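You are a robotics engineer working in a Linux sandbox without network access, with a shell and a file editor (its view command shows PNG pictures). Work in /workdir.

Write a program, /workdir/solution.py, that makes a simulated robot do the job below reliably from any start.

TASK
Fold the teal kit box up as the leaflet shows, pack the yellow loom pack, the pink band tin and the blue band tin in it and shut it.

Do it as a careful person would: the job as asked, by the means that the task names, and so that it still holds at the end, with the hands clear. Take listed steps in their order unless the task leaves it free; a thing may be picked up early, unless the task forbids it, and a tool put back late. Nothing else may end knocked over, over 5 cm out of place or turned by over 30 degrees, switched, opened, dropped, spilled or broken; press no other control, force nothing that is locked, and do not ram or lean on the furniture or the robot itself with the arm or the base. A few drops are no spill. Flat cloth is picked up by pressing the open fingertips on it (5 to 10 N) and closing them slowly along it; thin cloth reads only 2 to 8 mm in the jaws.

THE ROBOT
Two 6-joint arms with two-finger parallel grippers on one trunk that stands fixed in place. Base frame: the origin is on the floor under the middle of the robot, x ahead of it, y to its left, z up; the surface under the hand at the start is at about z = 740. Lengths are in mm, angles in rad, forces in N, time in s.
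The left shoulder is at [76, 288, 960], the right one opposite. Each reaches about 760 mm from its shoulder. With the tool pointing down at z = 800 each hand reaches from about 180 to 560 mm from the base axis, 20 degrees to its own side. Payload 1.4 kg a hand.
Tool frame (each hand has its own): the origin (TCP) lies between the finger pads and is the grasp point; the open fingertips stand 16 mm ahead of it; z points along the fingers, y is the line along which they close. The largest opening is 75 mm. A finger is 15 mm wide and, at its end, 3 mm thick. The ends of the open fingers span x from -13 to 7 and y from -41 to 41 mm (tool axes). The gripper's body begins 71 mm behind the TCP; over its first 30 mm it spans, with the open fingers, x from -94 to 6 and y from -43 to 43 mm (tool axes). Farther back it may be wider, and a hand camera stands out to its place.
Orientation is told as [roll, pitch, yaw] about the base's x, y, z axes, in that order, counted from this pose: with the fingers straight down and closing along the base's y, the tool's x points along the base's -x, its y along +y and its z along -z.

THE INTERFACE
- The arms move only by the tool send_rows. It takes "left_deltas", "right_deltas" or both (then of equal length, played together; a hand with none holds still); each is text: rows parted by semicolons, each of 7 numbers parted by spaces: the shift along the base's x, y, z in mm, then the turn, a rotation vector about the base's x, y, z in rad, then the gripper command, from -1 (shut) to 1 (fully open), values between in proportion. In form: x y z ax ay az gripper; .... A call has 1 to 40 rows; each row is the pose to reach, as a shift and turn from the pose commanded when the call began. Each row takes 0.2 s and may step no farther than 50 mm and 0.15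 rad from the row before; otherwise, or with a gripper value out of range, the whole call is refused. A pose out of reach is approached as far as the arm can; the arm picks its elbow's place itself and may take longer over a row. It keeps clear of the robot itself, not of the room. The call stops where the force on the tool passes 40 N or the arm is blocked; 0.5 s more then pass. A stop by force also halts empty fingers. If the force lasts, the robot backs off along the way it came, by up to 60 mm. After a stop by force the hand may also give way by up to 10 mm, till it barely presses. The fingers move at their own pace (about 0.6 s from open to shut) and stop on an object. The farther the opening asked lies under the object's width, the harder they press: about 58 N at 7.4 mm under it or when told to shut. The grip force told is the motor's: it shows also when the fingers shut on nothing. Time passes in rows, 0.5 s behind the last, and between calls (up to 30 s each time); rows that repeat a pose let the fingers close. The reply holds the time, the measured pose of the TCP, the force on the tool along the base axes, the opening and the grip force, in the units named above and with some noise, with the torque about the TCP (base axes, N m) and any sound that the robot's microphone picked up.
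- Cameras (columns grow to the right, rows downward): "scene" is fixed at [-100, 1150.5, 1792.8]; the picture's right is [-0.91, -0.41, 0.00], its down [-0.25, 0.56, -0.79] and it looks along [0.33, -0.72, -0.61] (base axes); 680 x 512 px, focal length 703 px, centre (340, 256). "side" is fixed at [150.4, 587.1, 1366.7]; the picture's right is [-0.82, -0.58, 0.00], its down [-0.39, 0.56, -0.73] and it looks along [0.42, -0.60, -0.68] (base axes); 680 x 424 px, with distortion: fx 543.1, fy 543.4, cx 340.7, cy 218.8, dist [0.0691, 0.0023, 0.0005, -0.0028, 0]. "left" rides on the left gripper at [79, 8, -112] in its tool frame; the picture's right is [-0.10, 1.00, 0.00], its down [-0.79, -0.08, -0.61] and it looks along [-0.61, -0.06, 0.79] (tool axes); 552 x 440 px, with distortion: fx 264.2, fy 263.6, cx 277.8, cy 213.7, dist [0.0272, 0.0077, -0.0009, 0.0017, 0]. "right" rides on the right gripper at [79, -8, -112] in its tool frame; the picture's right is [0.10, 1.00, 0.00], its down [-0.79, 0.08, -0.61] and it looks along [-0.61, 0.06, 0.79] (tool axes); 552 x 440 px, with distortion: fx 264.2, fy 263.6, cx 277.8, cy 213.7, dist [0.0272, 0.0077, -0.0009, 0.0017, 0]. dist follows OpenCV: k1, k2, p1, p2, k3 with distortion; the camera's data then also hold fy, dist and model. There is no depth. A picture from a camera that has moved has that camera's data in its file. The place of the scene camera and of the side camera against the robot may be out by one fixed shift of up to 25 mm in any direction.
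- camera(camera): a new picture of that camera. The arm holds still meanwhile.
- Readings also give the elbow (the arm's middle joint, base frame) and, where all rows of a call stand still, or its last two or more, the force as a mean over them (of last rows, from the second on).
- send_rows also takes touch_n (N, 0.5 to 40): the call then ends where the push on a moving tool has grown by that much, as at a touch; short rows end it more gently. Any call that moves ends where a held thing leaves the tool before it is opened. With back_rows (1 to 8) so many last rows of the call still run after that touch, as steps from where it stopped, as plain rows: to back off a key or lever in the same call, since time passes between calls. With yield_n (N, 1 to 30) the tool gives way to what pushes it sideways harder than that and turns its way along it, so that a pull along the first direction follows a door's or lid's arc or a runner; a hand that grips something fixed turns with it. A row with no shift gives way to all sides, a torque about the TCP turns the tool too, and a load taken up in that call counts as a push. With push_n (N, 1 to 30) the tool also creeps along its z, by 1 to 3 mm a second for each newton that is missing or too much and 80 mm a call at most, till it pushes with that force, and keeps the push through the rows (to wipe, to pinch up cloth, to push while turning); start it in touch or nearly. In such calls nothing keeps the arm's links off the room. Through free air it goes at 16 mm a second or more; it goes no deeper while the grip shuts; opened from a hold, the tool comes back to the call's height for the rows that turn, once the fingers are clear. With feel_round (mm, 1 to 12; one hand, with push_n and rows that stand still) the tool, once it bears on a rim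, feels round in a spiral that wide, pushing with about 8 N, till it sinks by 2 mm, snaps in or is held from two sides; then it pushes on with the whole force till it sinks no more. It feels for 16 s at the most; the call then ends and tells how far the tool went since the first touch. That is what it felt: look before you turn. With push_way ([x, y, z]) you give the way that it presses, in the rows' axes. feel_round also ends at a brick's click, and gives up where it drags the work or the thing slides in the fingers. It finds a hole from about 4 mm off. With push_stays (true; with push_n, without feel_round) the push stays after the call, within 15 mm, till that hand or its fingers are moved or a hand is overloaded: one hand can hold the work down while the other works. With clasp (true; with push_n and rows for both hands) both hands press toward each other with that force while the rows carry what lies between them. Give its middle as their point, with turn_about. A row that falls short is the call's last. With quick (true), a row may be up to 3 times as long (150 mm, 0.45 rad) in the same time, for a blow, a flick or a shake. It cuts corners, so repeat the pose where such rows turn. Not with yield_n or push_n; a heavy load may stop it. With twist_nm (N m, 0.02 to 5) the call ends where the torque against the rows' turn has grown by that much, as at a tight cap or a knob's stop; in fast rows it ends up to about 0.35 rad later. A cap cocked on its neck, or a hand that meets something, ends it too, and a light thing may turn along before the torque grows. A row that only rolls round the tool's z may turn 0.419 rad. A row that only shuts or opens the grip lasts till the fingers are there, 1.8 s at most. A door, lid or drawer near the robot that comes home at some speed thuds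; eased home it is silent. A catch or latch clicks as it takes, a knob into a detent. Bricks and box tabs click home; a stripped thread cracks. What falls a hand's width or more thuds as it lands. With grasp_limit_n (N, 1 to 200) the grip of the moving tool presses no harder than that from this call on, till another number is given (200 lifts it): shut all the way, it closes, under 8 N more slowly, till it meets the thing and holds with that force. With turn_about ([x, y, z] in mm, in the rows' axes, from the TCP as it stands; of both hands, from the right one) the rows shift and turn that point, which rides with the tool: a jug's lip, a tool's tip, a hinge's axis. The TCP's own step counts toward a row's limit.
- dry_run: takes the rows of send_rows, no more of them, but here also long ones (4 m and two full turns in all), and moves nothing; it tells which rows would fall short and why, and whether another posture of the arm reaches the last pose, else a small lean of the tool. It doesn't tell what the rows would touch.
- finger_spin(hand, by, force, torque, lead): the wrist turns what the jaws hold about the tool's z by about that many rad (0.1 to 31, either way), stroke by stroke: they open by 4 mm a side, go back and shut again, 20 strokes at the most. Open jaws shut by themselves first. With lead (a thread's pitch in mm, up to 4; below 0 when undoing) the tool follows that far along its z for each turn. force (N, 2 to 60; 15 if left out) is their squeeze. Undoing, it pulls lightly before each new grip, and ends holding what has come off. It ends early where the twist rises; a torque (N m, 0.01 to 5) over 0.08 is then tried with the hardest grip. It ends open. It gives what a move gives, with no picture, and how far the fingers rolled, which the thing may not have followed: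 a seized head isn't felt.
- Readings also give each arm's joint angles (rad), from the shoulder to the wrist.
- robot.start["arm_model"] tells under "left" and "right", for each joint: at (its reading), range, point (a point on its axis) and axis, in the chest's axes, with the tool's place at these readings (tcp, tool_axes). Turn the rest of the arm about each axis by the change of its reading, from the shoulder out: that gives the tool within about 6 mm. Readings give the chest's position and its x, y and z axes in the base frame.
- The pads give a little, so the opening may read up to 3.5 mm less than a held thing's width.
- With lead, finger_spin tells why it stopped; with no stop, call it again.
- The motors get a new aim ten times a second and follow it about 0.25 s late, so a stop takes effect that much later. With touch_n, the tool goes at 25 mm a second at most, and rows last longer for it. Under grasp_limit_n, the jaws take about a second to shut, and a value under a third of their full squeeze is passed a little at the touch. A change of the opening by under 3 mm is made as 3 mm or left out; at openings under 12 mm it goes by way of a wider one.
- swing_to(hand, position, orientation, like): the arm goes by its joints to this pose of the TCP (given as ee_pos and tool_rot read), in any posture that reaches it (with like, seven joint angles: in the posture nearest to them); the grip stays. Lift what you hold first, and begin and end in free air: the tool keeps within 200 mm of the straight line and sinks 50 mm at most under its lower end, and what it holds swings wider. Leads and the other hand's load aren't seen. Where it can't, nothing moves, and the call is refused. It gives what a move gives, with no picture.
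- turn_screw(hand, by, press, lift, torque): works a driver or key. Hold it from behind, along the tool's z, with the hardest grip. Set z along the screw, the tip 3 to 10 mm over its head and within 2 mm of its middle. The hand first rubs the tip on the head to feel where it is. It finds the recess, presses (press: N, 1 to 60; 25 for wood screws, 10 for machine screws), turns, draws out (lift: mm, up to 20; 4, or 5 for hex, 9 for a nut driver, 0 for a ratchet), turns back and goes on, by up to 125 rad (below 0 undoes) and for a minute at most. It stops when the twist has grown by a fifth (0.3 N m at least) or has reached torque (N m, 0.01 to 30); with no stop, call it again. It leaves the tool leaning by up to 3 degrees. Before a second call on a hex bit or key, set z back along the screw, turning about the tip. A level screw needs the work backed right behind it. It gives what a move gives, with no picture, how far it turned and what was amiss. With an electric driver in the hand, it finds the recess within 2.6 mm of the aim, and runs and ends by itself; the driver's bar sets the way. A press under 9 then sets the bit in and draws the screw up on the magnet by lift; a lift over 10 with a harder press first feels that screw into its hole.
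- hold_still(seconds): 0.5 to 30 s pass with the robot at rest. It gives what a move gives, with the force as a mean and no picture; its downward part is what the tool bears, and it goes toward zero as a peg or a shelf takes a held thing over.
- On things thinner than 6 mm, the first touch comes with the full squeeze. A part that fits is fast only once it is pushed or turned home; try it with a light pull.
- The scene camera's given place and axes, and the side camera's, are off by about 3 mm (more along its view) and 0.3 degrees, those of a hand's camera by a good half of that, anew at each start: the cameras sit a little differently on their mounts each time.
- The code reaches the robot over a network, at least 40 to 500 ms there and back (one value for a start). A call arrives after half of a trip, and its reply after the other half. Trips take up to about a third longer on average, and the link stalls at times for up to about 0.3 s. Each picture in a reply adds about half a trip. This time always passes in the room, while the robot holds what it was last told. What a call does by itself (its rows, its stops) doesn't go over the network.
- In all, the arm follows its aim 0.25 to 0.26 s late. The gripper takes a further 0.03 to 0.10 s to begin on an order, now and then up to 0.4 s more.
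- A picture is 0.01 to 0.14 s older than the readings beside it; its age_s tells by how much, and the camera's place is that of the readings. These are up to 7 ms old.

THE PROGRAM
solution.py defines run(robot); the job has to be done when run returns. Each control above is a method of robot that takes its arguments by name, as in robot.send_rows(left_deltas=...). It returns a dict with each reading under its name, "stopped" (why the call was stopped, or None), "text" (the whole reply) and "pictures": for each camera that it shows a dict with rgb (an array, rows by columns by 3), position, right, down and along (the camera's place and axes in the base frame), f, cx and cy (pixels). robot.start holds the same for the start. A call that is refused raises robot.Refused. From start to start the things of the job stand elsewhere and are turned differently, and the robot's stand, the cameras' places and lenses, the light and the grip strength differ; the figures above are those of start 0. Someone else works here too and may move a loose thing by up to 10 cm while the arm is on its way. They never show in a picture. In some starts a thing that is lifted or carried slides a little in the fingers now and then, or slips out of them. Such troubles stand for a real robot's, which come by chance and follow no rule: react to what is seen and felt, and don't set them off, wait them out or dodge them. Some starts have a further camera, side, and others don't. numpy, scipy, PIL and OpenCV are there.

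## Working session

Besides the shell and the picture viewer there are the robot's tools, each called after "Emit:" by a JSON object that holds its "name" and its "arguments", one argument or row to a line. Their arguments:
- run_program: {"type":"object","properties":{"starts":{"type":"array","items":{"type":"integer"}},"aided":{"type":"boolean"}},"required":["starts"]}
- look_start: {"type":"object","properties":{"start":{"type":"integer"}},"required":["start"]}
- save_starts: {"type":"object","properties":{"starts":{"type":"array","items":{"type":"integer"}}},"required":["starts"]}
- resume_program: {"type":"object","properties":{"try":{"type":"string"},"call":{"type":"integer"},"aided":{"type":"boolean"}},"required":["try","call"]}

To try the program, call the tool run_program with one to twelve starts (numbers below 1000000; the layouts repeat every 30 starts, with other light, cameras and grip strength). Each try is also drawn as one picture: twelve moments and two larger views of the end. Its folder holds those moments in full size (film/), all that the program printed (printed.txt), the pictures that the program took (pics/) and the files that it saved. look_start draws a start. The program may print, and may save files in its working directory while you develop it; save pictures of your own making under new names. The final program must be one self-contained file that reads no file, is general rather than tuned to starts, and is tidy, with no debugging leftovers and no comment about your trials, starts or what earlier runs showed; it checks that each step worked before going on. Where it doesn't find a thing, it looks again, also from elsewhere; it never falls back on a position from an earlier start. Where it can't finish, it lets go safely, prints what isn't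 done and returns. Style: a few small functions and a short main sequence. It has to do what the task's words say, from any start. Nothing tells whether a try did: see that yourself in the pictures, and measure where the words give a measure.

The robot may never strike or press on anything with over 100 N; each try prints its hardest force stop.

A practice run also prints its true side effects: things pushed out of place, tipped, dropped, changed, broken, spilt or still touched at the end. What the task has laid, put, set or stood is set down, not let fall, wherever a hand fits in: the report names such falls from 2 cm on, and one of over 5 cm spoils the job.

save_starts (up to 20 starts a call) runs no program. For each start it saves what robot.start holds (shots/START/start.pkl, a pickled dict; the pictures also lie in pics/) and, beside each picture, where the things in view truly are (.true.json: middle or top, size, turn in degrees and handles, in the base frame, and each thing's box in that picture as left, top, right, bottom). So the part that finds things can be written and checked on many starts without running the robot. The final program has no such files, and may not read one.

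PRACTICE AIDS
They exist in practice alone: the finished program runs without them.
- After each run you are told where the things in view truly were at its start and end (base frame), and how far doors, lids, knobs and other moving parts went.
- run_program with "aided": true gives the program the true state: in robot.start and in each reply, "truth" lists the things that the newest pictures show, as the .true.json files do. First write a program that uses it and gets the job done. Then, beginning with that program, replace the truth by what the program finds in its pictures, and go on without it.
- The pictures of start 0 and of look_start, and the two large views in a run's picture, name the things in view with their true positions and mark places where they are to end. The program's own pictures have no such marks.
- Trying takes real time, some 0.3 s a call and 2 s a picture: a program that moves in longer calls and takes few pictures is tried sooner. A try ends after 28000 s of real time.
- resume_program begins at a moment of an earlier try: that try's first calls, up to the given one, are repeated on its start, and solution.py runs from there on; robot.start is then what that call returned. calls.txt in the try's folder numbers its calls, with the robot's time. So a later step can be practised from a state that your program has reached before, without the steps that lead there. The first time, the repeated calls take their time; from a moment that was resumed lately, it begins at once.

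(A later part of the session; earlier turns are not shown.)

```bash
cd /workdir; ls; ls dev; wc -l dev/*.py; cat solution.py; cat dev/rig1.py
```

```text
dev
pics
runs
shots
solution.py
start0
__pycache__
avg.npy
body.py
cal.py
cal_fit.pkl
fake.py
flat.py
half.npy
kin.py
outline.py
refine.py
rig0.py
rig1.py
show.py
steps.py
util.py
   33 dev/body.py
   28 dev/cal.py
   41 dev/fake.py
   49 dev/flat.py
   38 dev/kin.py
   49 dev/outline.py
   37 dev/refine.py
   30 dev/rig0.py
  118 dev/rig1.py
   18 dev/show.py
   74 dev/steps.py
   32 dev/util.py
  547 total
import sys;sys.path.insert(0,'/workdir/dev')
from steps import *
def run(robot):
    g=Rig(robot,(23,74));h='left';fake=getattr(type(robot),'fake',0)
    def trial(name,pitch,ln,f,mm=10,N=3):
        if name=='front wall': R=P(0,0,0,-90,pitch,ln)@sh(0,37.5);n=np.array([0,-1,0.]);e=np.array([-65,-101.2,0])
        else: R=P(0,0,0,0,pitch,-ln)@sh(0,-37.5);n=np.array([-1,0,0.]);e=np.array([-129.8,-70,0])
        z0=low(R);p=lambda u,z:sh(*(e+n*u+[0,0,z+z0]))@R;F=lambda f,z:-n*f+[0,0,z];out=[]
        g.go(h,p(-12,30),g=1,F=[0,0,0],hold=0)
        g.play({h:[p(-12,15),p(-12,4),p(-12,0),p(-12,0),p(-12,9),p(0,12),p(8,9)]},forces={h:[F(0,0),F(0,0),F(0,-3),F(0,-3),F(0,0)]})
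        for i in range(N):
            g.play({h:[p(7,4),p(7,0),p(7,-2),p(7,-2)]},forces={h:[F(0,0),F(0,-1),F(0,-1.5)]})
            z=g.now(h)[2,3]-p(0,0)[2,3];k=int(10/mm)
            g.play({h:[p(4,z),p(0,z),p(0,z),p(0,z),p(0,z)]+[p(-1,z+10*(j+1)/k) for j in range(k)]},forces={h:[F(1,-1),F(2,-1),F(2.5,-1),F(2.5,-1),F(f,-.5),F(f,0)]});b=g.now(h)[:3,3]-p(0,z)[:3,3]
            g.snap(h);a=g.A.get(name);g.go(h,p(10,z+10),F=[0,0,0],hold=0,mm=6)
            if a and a>2: g.snap(h);a=(a,g.A.get(name))
            out.append(f'{a} [{-b@n:.0f},{b[2]:.0f}]')
        print(f'{name[-4:]} p{pitch} l{ln} f{f} v{mm}:',*out)
        g.go(h,p(12,30),hold=0)
        if not fake: g.rebase()
    g.go(h,P(-65,-70,70,-90,5),g=1)
    for pitch in(0,10):
        for f in(.8,1.5,2.2): trial('front wall',pitch,2.5,f)
    g.go(h,P(-95,-70,60,0,5))
    for pitch in(0,15):
        for f in(1,2,3.5): trial('left front ear',pitch,3,f,N=2)
import numpy as np,pickle,os
from kin import *
from rig0 import interp,H
from util import camT,boxT
import flat
from scipy.optimize import least_squares
np.set_printoptions(precision=1,suppress=True,linewidth=200)
LOG=[]
KP=np.array([80,80,80,10,10,10.]);SG=np.array([.4,.6,.7,.06,.06,.05])
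FR=np.array([.22,.35,.28,.065,.05,.05])
TIP=mk(np.eye(3),[0,0,16])
class Rig:
    """poses are fingertip poses in the box frame s.B"""
    def __init__(s,robot,state=None):
        s.robot=robot;s.r=robot.start;s.dz={h:0. for h in H};s.sg={h:np.zeros(6) for h in H};s.ql={};s.F={h:np.zeros(3) for h in H}
        if isinstance(state,tuple):
            import glob
            state=glob.glob(f'/workdir/runs/{state[0]:03d}*')[0]+f'/st{state[1]}.pkl'
        if state:
            s.__dict__.update(pickle.load(open(state,'rb')));return
        s.K={h:Kin(s.r['arm_model'][h]) for h in H};s.dq={h:np.zeros(6) for h in H}
        s.cmd={h:read(s.r,h) for h in H};s.g={h:1. for h in H};s.n=0;s.A={};s.off={h:np.zeros(3) for h in H};s.note(s.r['truth'])
        s.aim={h:s.now(h) for h in H}
    def save(s,name):
        pickle.dump({k:v for k,v in s.__dict__.items() if k not in('robot','r')},open(f'{name}.pkl','wb'));print('SAVED',name,'call',s.n,os.getcwd())
    def auto(s): s.qq={h:s.q(h) for h in H};pickle.dump({k:v for k,v in s.__dict__.items() if k not in('robot','r')},open(f'st{s.n}.pkl','wb'))
    def note(s,tr):
        for t in tr:
            if 'now' in t: s.A[t['name'][13:]]=t['now']
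            if t['name']=='teal kit box': s.tb=t
        if not hasattr(s,'B'): s.B=boxT(s.tb);s.B[2,3]=740
    def rebase(s,B=None):
        if B is None: B=boxT(s.tb);B[2,3]=740
        for h in H: s.aim[h]=inv(B)@s.B@s.aim[h]
        s.B=B
    def q(s,h): return s.K[h].ik(read(s.r,h),np.array(s.r[h+'_joint angles'])[JI])[0]
    def now(s,h): return sh(0,0,-s.dz[h])@inv(s.B)@s.K[h].fk(s.q(h)+s.dq[h])@TIP
    def Jt(s,h,q):
        T,J=s.K[h].jac(q);return s.B[:3,:3].T@(J[:3]+np.cross(J[3:].T,T[:3,2]*16).T)/1000
    def force(s,h):
        q=s.q(h);e=s.K[h].ik(s.cmd[h],q)[0]-q-s.sg[h]*FR/KP
        return np.linalg.lstsq(s.Jt(h,q).T/SG[:,None],KP*e/SG,rcond=None)[0]
    def play(s,paths,grips=None,forces=None,**o):
        n=max(len(p) for p in paths.values());P={};G={}
        for h,p in paths.items():
            q=s.q(h)+s.dq[h];P[h]=[]
            if not hasattr(s,'F'): s.F={h:np.zeros(3) for h in H}
            F=list((forces or {}).get(h,[s.F[h]]));F=(F+[F[-1]]*n)[:n];s.F[h]=np.array(F[-1],float)
            for T,f in zip((p+[p[-1]]*n)[:n],F):
                q,e=s.K[h].ik(s.B@sh(0,0,s.dz[h])@T@inv(TIP),q);s.sg[h]=np.clip(s.sg[h]+(q-s.ql.get(h,q))/.003,-1,1);s.ql[h]=q;m=s.K[h].margin(q-s.dq[h])
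                if e>1 or m.min()<.01: raise RuntimeError(f'{h} unreachable {T[:3,3]} {np.degrees(q)} {e}')
                W=s.K[h].fk(q-s.dq[h]+(s.Jt(h,q).T@f+s.sg[h]*FR)/KP*(not getattr(type(s.robot),'fake',0)));W[:3,3]+=s.off[h];P[h].append(W)
            G[h]=(grips or {}).get(h,[s.g[h]]);G[h]=(list(G[h])+[G[h][-1]]*n)[:n];s.g[h]=G[h][-1];s.aim[h]=p[-1]
        Q={h:[s.cmd[h]] for h in P};G2={h:[] for h in P}
        for i in range(n):
            k=max(len(interp(Q[h][-1],P[h][i],48,.145)) for h in P)
            for h in P:
                A=Q[h][-1];w=lg(P[h][i][:3,:3]@A[:3,:3].T);Q[h]+=[mk(rv(w*j/k)@A[:3,:3],A[:3,3]+(P[h][i][:3,3]-A[:3,3])*j/k) for j in range(1,k+1)];G2[h]+=[G[h][i]]*k
        P={h:Q[h][1:] for h in P};G=G2;n=len(G[h])
        for i in range(0,n,40):
            kw={}
            for h,p in P.items():
                p=p[i:i+40];C=s.cmd[h]
                kw[h+'_deltas']=';'.join(' '.join('%.4f'%v for v in[*(T[:3,3]-C[:3,3]),*lg(T[:3,:3]@C[:3,:3].T),g]) for T,g in zip(p,G[h][i:]))
                s.cmd[h]=p[-1]
            s.r=s.robot.send_rows(**kw,**o);s.n+=1
            for h in paths: LOG.append(dict(h=h,n=s.n,qc=s.K[h].ik(s.cmd[h],s.q(h))[0],q=s.q(h),F=s.r.get(h+'_mean force',s.r[h+'_wrist_force']),F1=s.r[h+'_wrist_force'],M=s.r[h+'_ft_torque'],stop=s.r['stopped']))
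            odd=[l for l in s.r['text'].split('\n') if not l.startswith(('left_','right_','chest','clock','left joints','right joints'))]
            odd=[l for l in odd if not l.startswith('stops so far')]
            if odd: print('   !',s.n,odd)
            if s.r['stopped'] or any('out of reach' in l for l in odd): s.robot.camera(camera='scene');raise SystemExit
            if s.r['stopped'] or any('out of reach' in l for l in odd):
                for h in paths: s.cmd[h]=read(s.r,h);s.aim[h]=s.now(h);s.off[h]=np.zeros(3);s.F[h]=np.zeros(3)
                break
        s.auto();return s.r
    def path(s,h,Ts,mm=25):
        out=[];A=s.aim[h]
        for T in Ts: out+=interp(A,T,mm,.1);A=T
        return out
    def go(s,h,*Ts,mm=25,hold=1,g=None,F=None,**o):
        if g is not None: s.g[h]=g
        if not hasattr(s,'F'): s.F={h:np.zeros(3) for h in H}
        p=s.path(h,Ts or [s.aim[h]],mm);F=s.F[h] if F is None else np.array(F,float)
        n=int(np.linalg.norm(F-s.F[h])/2.5)+1;p=p+[p[-1]]*max(0,n-len(p))
        return s.play({h:p+[p[-1]]*hold},forces={h:[s.F[h]+(F-s.F[h])*(k+1)/len(p) for k in range(len(p))]},**o)
    def shifted(s,h,d): T=s.aim[h].copy();T[:3,3]+=d;return T
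    def land(s,h,z,F):
        T=s.aim[h].copy();T[2,3]=z;s.go(h,T,mm=6,F=[0,0,-2.5],hold=2);T=T.copy();T[2,3]=s.now(h)[2,3];s.go(h,T,F=F,hold=2)
    def settle(s,h,n=2,mask=(1,1,1)):
        for _ in range(n):
            e=(s.aim[h][:3,3]-s.now(h)[:3,3])*mask
            if np.linalg.norm(e)<.7: break
            s.off[h]=s.off[h]+s.B[:3,:3]@e*.8;s.play({h:[s.aim[h]]*3})
    def say(s,h,msg=''):
        if getattr(type(s.robot),'fake',0): return
        N=s.now(h);print(f'[{s.n}]',msg,h,'aim',s.aim[h][:3,3],'at',N[:3,3],'F',s.force(h),*(('w',s.r[h+'_grip_width']) if s.r[h+'_grip_width']>.3 else ()))
    def snap(s,c):
        r=s.robot.camera(camera=c);s.n+=1;s.note(r['truth']);s.auto();return r['pictures'][c]
    def see(s,*cs):
        s.A={}
        for c in cs or('side',): s.snap(c)
        if getattr(type(s.robot),'fake',0): return
        T=inv(s.B)@boxT(s.tb)
        print(f'[{s.n}] box',T[:3,3],np.degrees(lg(T[:3,:3])),'tilt',s.tb['tilt'],{''.join(w[0] for w in k.split()):v for k,v in s.A.items() if abs(v)>.5})
    def calibrate(s,h,poses):
        obs=[];Bz=s.B@mk(np.eye(3),[0,0,.8])
        for T in poses:
            s.go(h,T,mm=35);p=s.snap(h)
            if p is None: continue
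            M=inv(read(s.r,h))@camT(p)
            C,n,e=flat.fit_multi(p,inv(Bz)@s.K[h].fk(s.q(h)+s.dq[h])@M)
            if n>80: obs.append((s.q(h),Bz@C@inv(M)))
            def res(x): return np.r_[np.concatenate([np.r_[(A:=s.K[h].fk(q+x))[:3,3]-G[:3,3],200*lg(A[:3,:3]@G[:3,:3].T)] for q,G in obs]),x*20]
            x=least_squares(res,s.dq[h]);s.dq[h]=x.x;print(h,n,np.degrees(x.x),np.abs(x.fun).max().round(1));s.aim[h]=s.now(h)
def P(x,y,z,yaw=0,pitch=0,roll=0):
    """yaw 0: camera toward the front wall; pitch>0: fingers point away from the camera side; roll>0: fingers point to the tool's left"""
    return ftool([x,y,z],yaw+90,-pitch,roll)
def sh(x=0,y=0,z=0): return mk(np.eye(3),[x,y,z])
```

```bash
cd /workdir; cat dev/steps.py; cat dev/body.py; cat dev/kin.py; cat dev/util.py
```

```text
from rig1 import *
HN={-1:'left',1:'right'}
def ry(a): return mk(rv([0,np.radians(a),0]),[0,0,0])
def park(s): return P(s*230,-20,170,s*30,10,s*15)
def lean(s,x,y,z,pitch=38,yaw=85): return P(x,y,z,s*yaw,pitch,0)
def grip(w): return w/37.5-1
def setup(g):
    g.play({HN[s]:g.path(HN[s],[P(s*260,0,190,s*20,0,0)],40) for s in HN})
    for s in HN:
        g.calibrate(HN[s],[P(s*40,40,130,0,10,0),P(s*90,20,100,s*60,25,0),P(s*60,-10,80,s*10,10,s*35)]);g.go(HN[s],park(s),mm=40)
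def both(g,fn,mm=25,hold=1,F=None,**o):
    p={HN[s]:g.path(HN[s],fn(s) if isinstance(fn(s),list) else [fn(s)],mm) for s in HN};n=max(map(len,p.values()))
    p={h:[v[int(np.ceil((k+1)*len(v)/n))-1] for k in range(n)]+[v[-1]]*hold for h,v in p.items()}
    return g.play(p,forces=None if F is None else {h:[g.F[h]+(np.array(F)-g.F[h])*(k+1)/n for k in range(n)] for h in p},**o)
def low(T,w=0): return -min((T[:3,:3]@[x,y,0])[2] for x in(-5,6) for y in(-3-w/2,3+w/2))
def touch(g,h,z=1.5):
    if getattr(type(g.robot),'fake',0): return
    T=g.aim[h].copy();T[2,3]=z+low(T)-3;g.go(h,T,mm=4,F=[0,0,-3],hold=2);e=g.now(h)[2,3]-z-low(T);g.dz[h]+=e;T=T.copy();T[2,3]+=3;g.aim[h]=T;print(h,'dz',g.dz[h].round(1))
def drag(g,B):
    D=inv(g.B)@B;g.g={h:-1 for h in H};R=lambda s:(D@lean(s,0,0,0,25,60))[:3,:3]
    at=lambda s,z,M=np.eye(4):mk(R(s),(M@[s*110,0,z+1.5+low(mk(R(s),0)),1])[:3])
    both(g,lambda s:at(s,40),35);both(g,lambda s:at(s,8))
    for h in H: touch(g,h)
    both(g,lambda s:at(s,0),4,0,[0,0,-4])
    e={s:(g.now(HN[s])[:3,3]-at(s,0)[:3,3])*[1,1,0] for s in HN}
    for s in HN: v=at(s,0,D)[:3,3]-at(s,0)[:3,3];g.F[HN[s]]=g.F[HN[s]]+v/np.linalg.norm(v)*1.2
    both(g,lambda s:sh(*e[s])@at(s,0,D),10)
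    for s in HN: g.say(HN[s],'drag')
    both(g,lambda s:sh(0,0,8)@g.now(HN[s]),4,0,[0,0,0]);both(g,lambda s:[sh(0,0,60)@g.aim[HN[s]],D@park(s)],35);g.see('scene')
    g.rebase(B if getattr(type(g.robot),'fake',0) else None)
def hold(g,s,x,y,**k):
    h=HN[s];z=1.5+low(lean(s,0,0,0,**k));g.go(h,lean(s,x,y,90,**k),g=-1,mm=35);g.go(h,lean(s,x,y,z+6,**k));g.say(h)
    g.go(h,lean(s,x,y,z,**k),F=[0,0,-3],mm=4,hold=1);g.go(h,F=[0,0,-14]);g.say(h,'hold')
def unhold(g,s):
    h=HN[s];g.go(h,F=[0,0,0],hold=0);g.go(h,g.shifted(h,[0,0,90]),park(s),mm=35)
def edge(g,h,p,n,w=75):
    """p(u,z): pose with the pad u outside the edge and z over the table; n: outward way"""
    F=lambda f,z:np.r_[-f*np.array(n,float),z]
    g.go(h,p(8,70),g=grip(w),mm=35)
    for k in range(2):
        g.go(h,p(6,8),F=[0,0,0])
        if k==0: g.say(h)
        g.land(h,p(0,-1)[2,3],[0,0,-1.5]);z=g.aim[h][2,3]-p(0,0)[2,3]
        g.go(h,p(0,z),F=F(4,-1.5),mm=3,hold=1);g.say(h,f'edge z{z:.1f}');g.go(h,F=F(4,0),hold=0)
        if k==0: g.go(h,p(-.5,z+8),F=F(4,.3),mm=5,hold=0);g.go(h,p(11,z+8),F=[0,0,0],hold=0)
    g.go(h,p(-.5,z+9),F=F(4,.3),mm=6,hold=0)
    return z
def rx(a): return mk(rv([np.radians(a),0,0]),[0,0,0])
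def back(g,s=-1,pitch=10,top=170,psi=55):
    h=HN[s];R=P(0,0,0,0,pitch,s*3);p=lambda u,z:sh(s*(118.5+u),160,z+6*np.sin(np.radians(pitch)))@R@sh(0,s*37.5)
    z=edge(g,h,p,(s,0))
    g.go(h,*[p(41*np.cos(a)-41,z+41*np.sin(a)) for a in(.5,.8,1.05)],F=[-s,0,0],mm=8);g.see(h)
    g.go(h,p(-5,20),F=[0,0,0],mm=8);G=P(s*77.2,160,12,0,pitch,0);g.go(h,G);g.go(h,g=-1,hold=3);g.say(h,'wing');g.see(h)
    def at(th):
        ps=psi*np.sin(min(th,170)/170*np.pi/2);t=np.radians(th);return sh(0,51+50*np.cos(t),.75+50*np.sin(t))@rx(ps)@sh(0,-101,-.75)@G
    g.go(h,*[at(t) for t in range(15,91,15)],mm=10);g.say(h,'up');g.see('scene')
    g.go(h,*[at(t) for t in np.linspace(105,top,6)],mm=10);g.say(h,'over');g.see('scene',h)
    end=lambda th,ps:sh(0,51+50*np.cos(np.radians(th)),.75+50*np.sin(np.radians(th)))@rx(ps)@sh(0,-101,-.75)@G
    g.go(h,*[end(th,ps) for th,ps in zip(np.linspace(top,92,6),np.linspace(psi,40,6))],mm=10);g.go(h,g=0,hold=2);g.go(h,g.aim[h]@sh(0,0,-60));g.see('scene',h)
def front(g,s=-1):
    h=HN[s];x=s*50;R=P(0,0,0,s*90,10,-s*3);p=lambda u,z:sh(x,-101.2-u,z+1)@R@sh(0,-s*37.5)
    z=edge(g,h,p,(0,-1))
    g.go(h,*[p(50*np.cos(a)-50,z+50*np.sin(a)) for a in(.5,.8,1.05)],p(-48,42),F=[0,.5,0],mm=8);g.see(h)
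    g.go(h,p(-20,35),p(5,30),F=[0,0,0],mm=8);g.go(h,g.shifted(h,[0,0,35]))
    c=lambda y,z:P(x,y,z,s*90,20,0);g.go(h,c(-110,70),g=-1);g.go(h,c(-105,22));g.see(h)
    A=[c(-80,28),c(-60,34),c(-42,34),c(-28,26),c(-20,14)]
    g.go(h,*A,mm=8);g.go(h,c(-19,5),F=[0,0,-4],hold=1);g.say(h,'flat');g.see('scene',h)
    g.go(h,A[-1],F=[0,0,0],hold=0);g.go(h,*A[-2:0:-1],c(-70,36),mm=10);g.go(h,c(-75,90));g.see(h,'scene')
def ear(g,s,t):
    h=HN[s];p=lambda x,y,z=18:lean(s,s*x,t*y,z)
    g.go(h,p(135,72,90),g=-1,mm=35);g.go(h,p(118,70));g.settle(h)
    A=[p(83.3+30*np.cos(a)+8*np.sin(a),51-30*np.sin(a)+5*np.cos(a)) for a in np.radians([0,30,60,90,120,150,180])]
    g.go(h,*A,mm=10);g.say(h,'ear');g.see(h,'scene')
    g.go(h,*A[-2:2:-1],p(108,25),mm=10);g.see(h);g.go(h,p(125,25,90))
import numpy as np,cv2
from kin import *
from util import proj,camT
from scipy.spatial import ConvexHull
def boxp(x,y,z): return np.array([[a,b,c] for a in x for b in y for c in z],float)
def cyl(a,b,r,n=10):
    a,b=np.array(a,float),np.array(b,float);d=(b-a)/np.linalg.norm(b-a);u=np.cross(d,[.3,.5,.8]);u/=np.linalg.norm(u);v=np.cross(d,u)
    c=r*(np.cos(t:=np.arange(n)*2*np.pi/n)[:,None]*u+np.sin(t)[:,None]*v);return np.vstack([a+c,b+c])
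def hand(w,side):
    out={}
    for s in(1,-1):
        F=np.vstack([boxp((-5,6),(0,3),(16,)),boxp((-45,6),(0,22),(-60,)),boxp((-45,6),(0,22),(-71,))]);F[:,1]=(F[:,1]+w/2)*s;out['f%d'%s]=F
    out['palm']=boxp((-94,6),(-43,43),(-71,-101))
    out['motor']=cyl((-44,0,-100),(-44,0,-150),33)
    out['rod']=cyl((-15,0,-112),(80,8*side,-116),7)
    out['cam']=boxp((68,96),(8*side-12,8*side+12),(-128,-104))
    return out
def draw(im,p,C,parts,col):
    for V in parts:
        uv=proj(p,C,V).astype(np.float32);cv2.polylines(im,[(cv2.convexHull(uv)*16).astype(np.int32)],True,col,1,cv2.LINE_AA,4)
def tf(T,V): return V@T[:3,:3].T+T[:3,3]
def line(a,b,r,n): return np.c_[np.linspace(a,b,n),np.linspace(*(r if np.ndim(r) else (r,r)),n)]
def spheres(K,q,w,side):
    T,A,P=K.fk(q,True);S=[]
    for s in(1,-1):
        S+=[line((0,s*(w/2+1.5),13),(-5,s*(w/2+10),-62),(4,11),6),line((-8,s*(w/2+3),0),(-38,s*(w/2+10),-62),(5,11),5)]
    S+=[line((x,-30,-86),(x,30,-86),15,4) for x in(-9,-32,-56,-79)]
    S+=[line((-44,0,-115),(-44,0,-175),33,3),line((-10,0,-135),(78,8*side,-125),8,6),[[83,8*side,-122,18]]]
    S=np.vstack(S);S[:,:3]=tf(T,S[:,:3]);c=tf(T,np.array([-44,0,-166.]))
    return np.vstack([S,line(c+A[4]*40,c+A[4]*72,36,2),line(P[3]-A[3]*15,P[3]+A[3]*15,38,2),line(P[3],P[2],33,7),line(P[2],P[1],35,7)])
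def gap(a,b): return (np.linalg.norm(a[:,None,:3]-b[None,:,:3],axis=2)-a[:,3:]-b[:,3]).min()
def beam(a,x=150,z0=850,z1=900):
    a=a[:-4];return (np.hypot(np.maximum(a[:,0]-x,0),np.maximum(np.maximum(z0-a[:,2],a[:,2]-z1),0))-a[:,3]).min()
import numpy as np
from scipy.spatial.transform import Rotation as Rot
R0=np.diag([-1.,1,-1])
JI=[0,1,3,4,5,6]
def mk(R,p):
    T=np.eye(4);T[:3,:3]=R;T[:3,3]=p;return T
def inv(T): return mk(T[:3,:3].T,-T[:3,:3].T@T[:3,3])
def rv(v):
    v=np.asarray(v,float);a=np.linalg.norm(v)
    if a<1e-12: return np.eye(3)
    x,y,z=v/a;K=np.array([[0,-z,y],[z,0,-x],[-y,x,0]]);return np.eye(3)+np.sin(a)*K+(1-np.cos(a))*K@K
def lg(R): return Rot.from_matrix(R).as_rotvec()
def read(r,h): return mk(Rot.from_euler('xyz',r[h+'_tool_rot']).as_matrix()@R0,r[h+'_ee_pos'])
def tool(p,roll=0,pitch=0,yaw=0): return mk(Rot.from_euler('xyz',[roll,pitch,yaw],degrees=True).as_matrix()@R0,p)
def ftool(p,yaw=0,pitch=0,roll=0): return mk(Rot.from_euler('ZYX',[yaw,pitch,roll],degrees=True).as_matrix()@R0,p)
class Kin:
    def __init__(s,m,chest=(0,0,960)):
        s.at=np.array(m['at'])[JI];s.rng=np.array(m['range'])[JI];s.pt=np.array(m['point'])[JI]+chest
        s.ax=np.array(m['axis'])[JI];s.ax/=np.linalg.norm(s.ax,axis=1)[:,None]
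        U,_,V=np.linalg.svd(np.array(m['tool_axes']).T);s.T0=mk(U@V,np.array(m['tcp'])+chest)
    def fk(s,q,full=False):
        T=np.eye(4);A=[];P=[]
        for i in range(6):
            A.append(T[:3,:3]@s.ax[i]);P.append(T[:3,:3]@s.pt[i]+T[:3,3])
            R=rv(s.ax[i]*(q[i]-s.at[i]));T=T@mk(R,s.pt[i]-R@s.pt[i])
        T=T@s.T0
        return (T,np.array(A),np.array(P)) if full else T
    def jac(s,q):
        T,A,P=s.fk(q,True);return T,np.vstack([np.cross(A,T[:3,3]-P).T,A.T])
    def ik(s,G,q=None,clip=False):
        q=np.array(s.at if q is None else q,float)
        for _ in range(60):
            T,J=s.jac(q);e=np.r_[G[:3,3]-T[:3,3],200*lg(G[:3,:3]@T[:3,:3].T)];J[3:]*=200
            if np.linalg.norm(e)<.02: break
            d=np.linalg.solve(J.T@J+25*np.eye(6),J.T@e);q+=d*min(1,.4/np.abs(d).max())
            if clip:q=np.clip(q,*s.rng.T)
        return q,np.linalg.norm(e)
    def margin(s,q): return np.minimum(q-s.rng[:,0],s.rng[:,1]-q)
import json,glob,pickle,numpy as np,cv2
from scipy.spatial.transform import Rotation as Rot
def loadpic(path):
    p=json.load(open(path[:-4]+'.json')); p={k:(np.array(v) if isinstance(v,list) else v) for k,v in p.items()}
    p['rgb']=cv2.imread(path)[:,:,::-1].copy(); return p
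def truth(s):
    T={}
    for f in sorted(glob.glob(f'/workdir/shots/{s}/pics/*.true.json')):
        for t in json.load(open(f))['things']: T[t['name']]=t
    return T
def start(s): return pickle.load(open(f'/workdir/shots/{s}/start.pkl','rb'))
def Kd(p): return np.array([[p['f'],0,p['cx']],[0,p.get('fy',p['f']),p['cy']],[0,0,1.]]),np.array(p.get('dist',[0,0,0,0,0]),float)
def camT(p):
    T=np.eye(4);M=np.array([p['right'],p['down'],p['along']]).T
    U,_,V=np.linalg.svd(M);T[:3,:3]=U@V;T[:3,3]=p['position'];return T
def proj(p,Tcam,P):
    q=(np.asarray(P,float)-Tcam[:3,3])@Tcam[:3,:3]
    x=q[...,0]/q[...,2];y=q[...,1]/q[...,2];K,d=Kd(p);r=x*x+y*y;k=1+d[0]*r+d[1]*r*r+d[4]*r**3
    return np.stack([K[0,0]*(x*k+2*d[2]*x*y+d[3]*(r+2*x*x))+K[0,2],K[1,1]*(y*k+d[2]*(r+2*y*y)+2*d[3]*x*y)+K[1,2]],-1)
def boxT(t):
    T=np.eye(4);T[:3,:3]=Rot.from_euler('z',t['yaw'],degrees=True).as_matrix();T[:3,3]=t['centre'];return T
def rect(p,Tcam,x0,x1,y0,y1,s,z=0.75):
    X,Y=np.meshgrid(np.arange(x0,x1,1/s),np.arange(y1,y0,-1/s))
    uv=proj(p,Tcam,np.stack([X,Y,X*0+z],-1)).astype(np.float32)
    return cv2.remap(p['rgb'],uv[...,0],uv[...,1],cv2.INTER_CUBIC)
def montage(ims,n,path,f=1):
    h=max(i.shape[0] for i in ims);w=max(i.shape[1] for i in ims)
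    ims=[np.pad(i,((0,h-i.shape[0]),(0,w-i.shape[1]),(0,0))) for i in ims]
    while len(ims)%n: ims.append(ims[0]*0)
    M=np.vstack([np.hstack(ims[i:i+n]) for i in range(0,len(ims),n)])
    if f!=1: M=cv2.resize(M,None,fx=f,fy=f,interpolation=cv2.INTER_AREA if f<1 else cv2.INTER_CUBIC)
    cv2.imwrite(path,M[:,:,::-1])
```

View /workdir/start0/pics/000_scene.png

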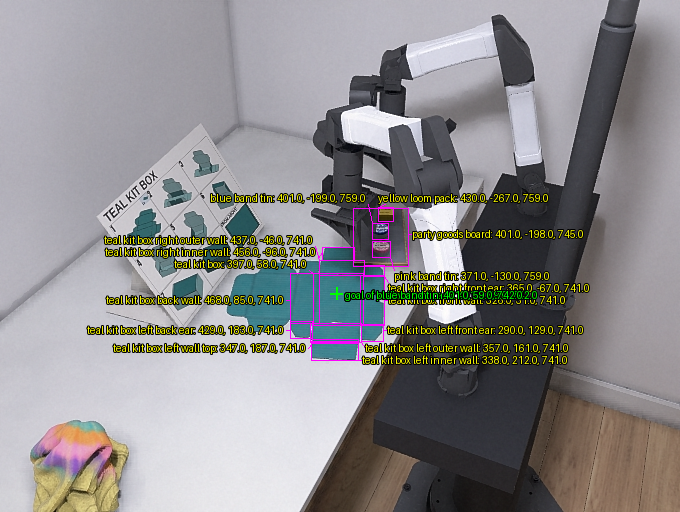

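```bash
cd /workdir; python3 -c "
import numpy as np,json
np.set_printoptions(precision=1,suppress=True,linewidth=200)
print(np.load('dev/half.npy').T)
d=json.load(open('shots/19/pics/000_scene.true.json'))
for t in d['things']: print(t)
" | cut -c1-420 | head -40; cat dev/show.py; cat dev/fake.py; cat dev/flat.py; cat dev/rig0.py
```

```text
[[   0.     7.5   10.5   83.5   83.5  105.   129.8  129.8  129.8  136.5  136.5  189.   189.   136.5  136.5  129.8  129.8  129.8  105.    83.5   77.    86.    96.4  107.5  118.5  118.5   77.    77.
    72.    72.    65.6   52.     0. ]
 [ -91.   -94.  -101.2 -101.2  -99.6  -98.3  -83.8  -56.7  -52.6  -52.6  -48.8  -45.7   45.7   48.8   52.6   52.6   56.7   83.8   98.3   99.6  103.5  106.   113.   127.   146.   182.   196.5  201.
   201.   228.   241.5  245.8  245.8]]
{'name': 'teal kit box', 'centre': [334.0, 22.0, 741.0], 'size': [171.0, 102.0, 2.0], 'yaw': -115.0, 'tilt': 0, 'foot_top_z': [740.0, 742.0], 'box': [359, 241, 453, 337]}
{'name': 'yellow loom pack', 'centre': [396.0, -427.0, 758.0], 'size': [70.0, 34.0, 20.0], 'yaw': 152.0, 'tilt': 0, 'foot_top_z': [748.0, 768.0], 'box': [194, 162, 233, 188]}
{'name': 'teal kit box inside', 'top': [338.0, 20.0, 742.0], 'size': [132.0, 76.0], 'yaw': -115.0}
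{'name': 'pink band tin', 'centre': [467.0, -295.0, 757.0], 'size': [42.0, 42.0, 19.0], 'yaw': 152.0, 'tilt': 0, 'foot_top_z': [748.0, 767.0], 'box': [218, 218, 241, 241]}
{'name': 'blue band tin', 'centre': [431.0, -361.0, 757.0], 'size': [42.0, 42.0, 19.0], 'yaw': 152.0, 'tilt': 0, 'foot_top_z': [748.0, 767.0], 'box': [210, 190, 233, 212]}
{'name': 'teal kit box front wall', 'centre': [266.0, 53.0, 741.0], 'moves': 'turns', 'axis': [0.42, 0.91, 0.0], 'pivot': [288.0, 43.0, 741.0], 'now': 0.0, 'shut_open': [90.0, 0.0], 'box': [408, 234, 478, 315]}
{'name': 'teal kit box right front ear', 'centre': [223.0, -43.0, 741.0], 'handles': [[219.0, -60.0, 741.0]], 'moves': 'turns', 'axis': [-0.91, 0.42, 0.0], 'pivot': [230.0, -22.0, 741.0], 'now': -0.0, 'shut_open': [90.0, 0.0], 'box': [399, 219, 430, 242]}
{'name': 'teal kit box right outer wall', 'centre': [288.0, -79.0, 741.0], 'moves': 'turns', 'axis': [-0.91, 0.42, 0.0], 'pivot': [298.0, -56.0, 741.0], 'now': -0.0, 'shut_open': [90.0, 0.0], 'box': [347, 222, 408, 259]}
{'name': 'teal kit box right wall top', 'centre': [277.0, -104.0, 741.0], 'moves': 'turns', 'axis': [-0.91, 0.42, 0.0], 'pivot': [278.0, -102.0, 741.0], 'now': -0.0, 'shut_open': [90.0, 0.0], 'box': [348, 221, 395, 238]}
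{'name': 'teal kit box right inner wall', 'centre': [265.0, -128.0, 741.0], 'handles': [[258.0, -143.0, 741.0]], 'moves': 'turns', 'axis': [-0.91, 0.42, 0.0], 'pivot': [276.0, -106.0, 741.0], 'now': -0.0, 'shut_open': [90.0, 0.0], 'box': [340, 204, 394, 236]}
{'name': 'teal kit box right back ear', 'centre': [358.0, -105.0, 741.0], 'handles': [[347.0, -119.0, 741.0]], 'moves': 'turns', 'axis': [-0.91, 0.42, 0.0], 'pivot': [369.0, -86.0, 741.0], 'now': 0.0, 'shut_open': [90.0, 0.0], 'box': [331, 242, 358, 268]}
{'name': 'teal kit box back wall', 'centre': [403.0, -10.0, 741.0], 'moves': 'turns', 'axis': [-0.42, -0.91, 0.0], 'pivot': [381.0, 1.0, 741.0], 'now': -0.0, 'shut_open': [90.0, 0.0], 'box': [334, 260, 400, 347]}
{'name': 'teal kit box left front ear', 'centre': [311.0, 149.0, 741.0], 'handles': [[321.0, 163.0, 741.0]], 'moves': 'turns', 'axis': [0.91, -0.42, 0.0], 'pivot': [300.0, 130.0, 741.0], 'now': -0.0, 'shut_open': [90.0, 0.0], 'box': [454, 305, 484, 336]}
{'name': 'teal kit box left outer wall', 'centre': [381.0, 123.0, 741.0], 'moves': 'turns', 'axis': [0.91, -0.42, 0.0], 'pivot': [370.0, 100.0, 741.0], 'now': -0.0, 'shut_open': [90.0, 0.0], 'box': [401, 315, 469, 363]}
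{'name': 'party goods board', 'centre': [431.0, -361.0, 744.0], 'size': [130.0, 240.0, 8.0], 'yaw': 152.0, 'tilt': 0, 'foot_top_z': [740.0, 748.0], 'box': [179, 156, 270, 263]}
{'name': 'teal kit box left wall top', 'centre': [392.0, 148.0, 741.0], 'moves': 'turns', 'axis': [0.91, -0.42, 0.0], 'pivot': [391.0, 145.0, 741.0], 'now': -0.0, 'shut_open': [90.0, 0.0], 'box': [416, 340, 469, 364]}
import sys;sys.path.insert(0,'/workdir/dev')
from util import *
import os
run=sorted(glob.glob('/workdir/runs/*'))[-1] if len(sys.argv)<2 or sys.argv[1]=='-' else glob.glob(f'/workdir/runs/{sys.argv[1]}*')[0]
pat=sys.argv[2] if len(sys.argv)>2 else ''
sl=sys.argv[3] if len(sys.argv)>3 else ':'
fs=[f for f in sorted(glob.glob(run+'/pics/*.png')) if any(p in os.path.basename(f) for p in pat.split(',')) and not os.path.basename(f).startswith('000')]
fs=eval(f'fs[{sl}]');fs=fs if isinstance(fs,list) else [fs]
ims=[]
for f in fs:
    p=loadpic(f);im=p['rgb']
    if p['f']<300: im=im[::-1,::-1][100:].copy()
    else:
        c=proj(p,camT(p),np.array(eval(os.environ.get('C','[345,20,770]')),float));d=np.linalg.norm(p['position']-[345,20,770]);r=int(p['f']/d*float(os.environ.get('R',210)))
        im=cv2.resize(cv2.getRectSubPix(im,(2*r,int(2*r*340/552)),tuple(map(float,c))),(552,340),interpolation=cv2.INTER_CUBIC)
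    cv2.putText(im,os.path.basename(f)[:-4],(3,14),0,.5,(255,255,0),1);ims.append(im)
n=int(sys.argv[4]) if len(sys.argv)>4 else 3
montage(ims,n,'/workdir/pics/a.png',float(sys.argv[5]) if len(sys.argv)>5 else .85);print(run,len(fs))
"""python3 dev/fake.py START [run call]: kinematic check of solution.py"""
import sys,os,pickle,glob;sys.path.insert(0,'/workdir/dev')
from kin import *
import body,util
H=('left','right')
class Fake:
    fake=True
    class Refused(Exception): pass
    def __init__(s,n,st=None):
        S=util.start(n);s.K={h:Kin(S['arm_model'][h]) for h in H};s.T={h:read(S,h) for h in H};s.q={h:s.K[h].at for h in H};s.w={h:75 for h in H};s.n=0;s.t=0
        s.q0={};s.truth=list(util.truth(n).values());s.dq={h:np.zeros(6) for h in H}
        if st:
            s.T=dict(st['cmd']);s.n=st['n'];s.truth=[st['tb']];s.w={h:(st['g'][h]+1)*37.5 for h in H};s.dq=st['dq']
            s.q={h:s.K[h].ik(s.T[h],st.get('qq',s.q)[h])[0] for h in H};s.first=True;s.q0=st['qq']
        s.start={**S,**s.out()}
    def out(s):
        o=dict(stopped=None,text='clock',truth=s.truth,clock=s.t)
        for h in H:
            j=np.zeros(7);j[JI]=s.q[h]
            o.update({h+'_ee_pos':s.T[h][:3,3],h+'_tool_rot':Rot.from_matrix(s.T[h][:3,:3]@R0).as_euler('xyz'),h+'_joint angles':j,h+'_wrist_force':np.zeros(3),h+'_ft_torque':np.zeros(3),h+'_grip_width':s.w[h],h+'_finger_force':0})
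        return o
    def send_rows(s,**k):
        R={h:np.array([r.split() for r in k[h+'_deltas'].split(';')],float) for h in H if h+'_deltas' in k};C=dict(s.T);s.n+=1;m=[999,999,999]
        for i in range(len(next(iter(R.values())))):
            s.t+=.2
            for h in R:
                r=R[h][i];T=mk(rv(r[3:6])@C[h][:3,:3],C[h][:3,3]+r[:3])
                assert np.linalg.norm(T[:3,3]-s.T[h][:3,3])<50 and np.linalg.norm(lg(T[:3,:3]@s.T[h][:3,:3].T))<.15,('step',s.n,i)
                s.T[h]=T;s.q0.pop(h,0);s.q[h]=s.K[h].ik(T,s.q[h])[0];s.w[h]=(r[6]+1)*37.5
            S=[body.spheres(s.K[h],s.q0.get(h,s.q[h])+s.dq[h],s.w[h],d) for h,d in zip(H,(1,-1))]
            m=np.minimum(m,[body.gap(*S),min(map(body.beam,S)),min((a[22:,2]-a[22:,3]).min() for a in S)-740])
        s.t+=.7
        if (m<[25,18,8]).any(): print(f'   #{s.n} arms {m[0]:.0f} beam {m[1]:.0f} table {m[2]:.0f}')
        return s.out()
    def camera(s,camera): s.n+=1;return dict(truth=s.truth,pictures={camera:None})
    def hold_still(s,seconds): s.n+=1;return s.out()
if __name__=='__main__':
    import runpy
    st=pickle.load(open(glob.glob(f'/workdir/runs/{int(sys.argv[2]):03d}*')[0]+f'/st{sys.argv[3]}.pkl','rb')) if len(sys.argv)>2 else None
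    os.makedirs('/tmp/fk',exist_ok=True);os.chdir('/tmp/fk');r=Fake(int(sys.argv[1]),st)
    runpy.run_path('/workdir/solution.py')['run'](r);print('ok',r.n,'calls',round(r.t),'s')
import numpy as np,cv2
from scipy.ndimage import map_coordinates
from scipy.optimize import least_squares
from kin import *
from util import proj,camT
HALF=[(0,-90),(7.5,-93),(10.5,-100.5),(83,-100.5),(83,-99),(104,-98),(129,-84),(129,-56),(129,-52),(135.7,-52),(135.7,-48.5),(189,-45.3),(189,45.3),(135.7,48.5),(135.7,52),(129,52),(129,56),(129,84),(104,98.5),(83,99.5),(77,102.5),(86,105),(96,112),(107,126),(117.5,146),(117.5,181),(77,195),(77,201),(71.5,201),(71.5,226),(66,239),(52,245),(0,245)]
import os
if os.path.exists('/workdir/dev/half.npy'): HALF=[tuple(v) for v in np.load('/workdir/dev/half.npy')]
def samples(half=None,step=3):
    half=HALF if half is None else half
    P=[];N=[];I=[]
    for i,(a,b) in enumerate(zip(np.array(half[:-1]),np.array(half[1:]))):
        L=np.linalg.norm(b-a)
        if L<15: continue
        t=(b-a)/L
        for s in np.arange(3,L-2,step):
            for m in(1,-1): P.append([*((a+t*s)*[m,1]),0]);N.append([t[1]*m,-t[0],0]);I.append((i,s/L))
    return np.array(P),np.array(N),np.array(I)
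def teal(rgb):
    f=rgb.astype(np.float32)+6;gb=(f[...,1]+f[...,2])/2
    return (gb-f[...,0])/(gb+f[...,0])
def upd(T,x): return T@mk(rv(x[:3]),x[3:6])
def find(p,te,red,T,P,N,rng):
    P=P.copy();P[:,2]=-.75*np.sign(((T[:3,3]-P)*N).sum(1))
    a=proj(p,T,P);n=proj(p,T,P+N)-a;tt=proj(p,T,P+np.cross(N,[0,0,1]))-a
    n2=np.stack([tt[:,1],-tt[:,0]],1);n2/=np.linalg.norm(n2,axis=1)[:,None];n=n2*np.sign((n2*n).sum(1))[:,None]
    s=np.arange(-rng-3,rng+3.1,0.5);q=a[:,None]+s[None,:,None]*n[:,None]
    v=map_coordinates(te,[q[...,1],q[...,0]],order=1,cval=np.nan);r=map_coordinates(red,[q[...,1],q[...,0]],order=1,cval=np.nan)
    sc=np.nan_to_num((v[:,:-12]-v[:,12:]>0.15)*(r[:,12:]>r[:,:-12]*1.6+10)*(r[:,7:-5]-r[:,5:-7]))
    k=sc.argmax(1);ok=(sc.max(1)>8)&(((P-T[:3,3])@T[:3,2])>20)
    w=np.take_along_axis(r,k[:,None]+np.arange(13),1);lo=w[:,:2].mean(1);hi=w[:,-2:].mean(1)
    fr=np.clip((w-lo[:,None])/(hi-lo+1e-6)[:,None],0,1)
    off=s[k]+(6.25-.5*fr.sum(1));ok&=np.isfinite(off)
    return P,a+(np.nan_to_num(off)-.2)[:,None]*n,n,ok
def fit(p,T,half=None,rngs=(16,10,6,3,2,2),full=False):
    P0,N,I=samples(half);te=cv2.GaussianBlur(teal(p['rgb']),(0,0),0.8);red=p['rgb'][...,0].astype(np.float32)
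    for rng in rngs:
        P,tgt,n,ok=find(p,te,red,T,P0,N,rng)
        if ok.sum()<40: return None,0,0
        x=least_squares(lambda x:((proj(p,upd(T,x),P[ok])-tgt[ok])*n[ok]).sum(1),np.zeros(6),loss='cauchy',f_scale=max(rng/5,.4),x_scale=[.003]*3+[1]*3)
        T=upd(T,x.x)
    if full: return T,(P[ok],tgt[ok],n[ok],N[ok],I[ok]),np.median(np.abs(x.fun))
    return T,(np.abs(x.fun)<1).sum(),np.median(np.abs(x.fun))
def fit_multi(p,T0,**k):
    best=(None,0,0)
    for dx in ([0,0,0],[.05,0,0],[-.05,0,0],[0,.05,0],[0,-.05,0]):
        r=fit(p,upd(T0,np.r_[dx,0,0,0]),**k)
        if r[1]>best[1]: best=r
    return best
import numpy as np,pickle,time
from kin import *
H=('left','right')
def interp(A,B,mm,rad=0.12):
    d=B[:3,3]-A[:3,3];w=lg(B[:3,:3]@A[:3,:3].T);n=int(max(np.linalg.norm(d)/mm,np.linalg.norm(w)/rad))+1
    return [mk(rv(w*k/n)@A[:3,:3],A[:3,3]+d*k/n) for k in range(1,n+1)]
class Rig:
    def __init__(s,robot):
        s.robot=robot;s.r=robot.start;s.cmd={h:read(s.r,h) for h in H};s.g={h:s.r[h+'_grip_width']/37.5-1 for h in H}
        s.g={h:float(np.clip(v,-1,1)) for h,v in s.g.items()}
        s.log=[]
    def q(s,h): return np.array(s.r[h+'_joint angles'])[JI]
    def play(s,paths,**o):
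        n=max(len(p) for p in paths.values())
        for i in range(0,n,40):
            kw={}
            for h,p in paths.items():
                p=(p+[p[-1]]*n)[:n][i:i+40];C=s.cmd[h]
                kw[h+'_deltas']=';'.join(' '.join('%.4f'%v for v in[*(T[:3,3]-C[:3,3]),*lg(T[:3,:3]@C[:3,:3].T),s.g[h]]) for T in p)
                s.cmd[h]=p[-1]
            s.r=s.robot.send_rows(**kw,**o)
            odd=[l for l in s.r['text'].split('\n') if not l.startswith(('left_','right_','chest','clock','left joints','right joints'))]
            if odd: print('   !',odd,s.r['stopped'])
            if s.r['stopped'] or any('out of reach' in l for l in odd):
                for h in paths: s.cmd[h]=read(s.r,h)
                break
        return s.r
    def go(s,h,T,mm=30,hold=2,**o): return s.play({h:interp(s.cmd[h],T,mm)+[T]*hold},**o)
    def snap(s,c):
        r=s.robot.camera(camera=c);s.truth=r.get('truth');return r['pictures'][c]
```

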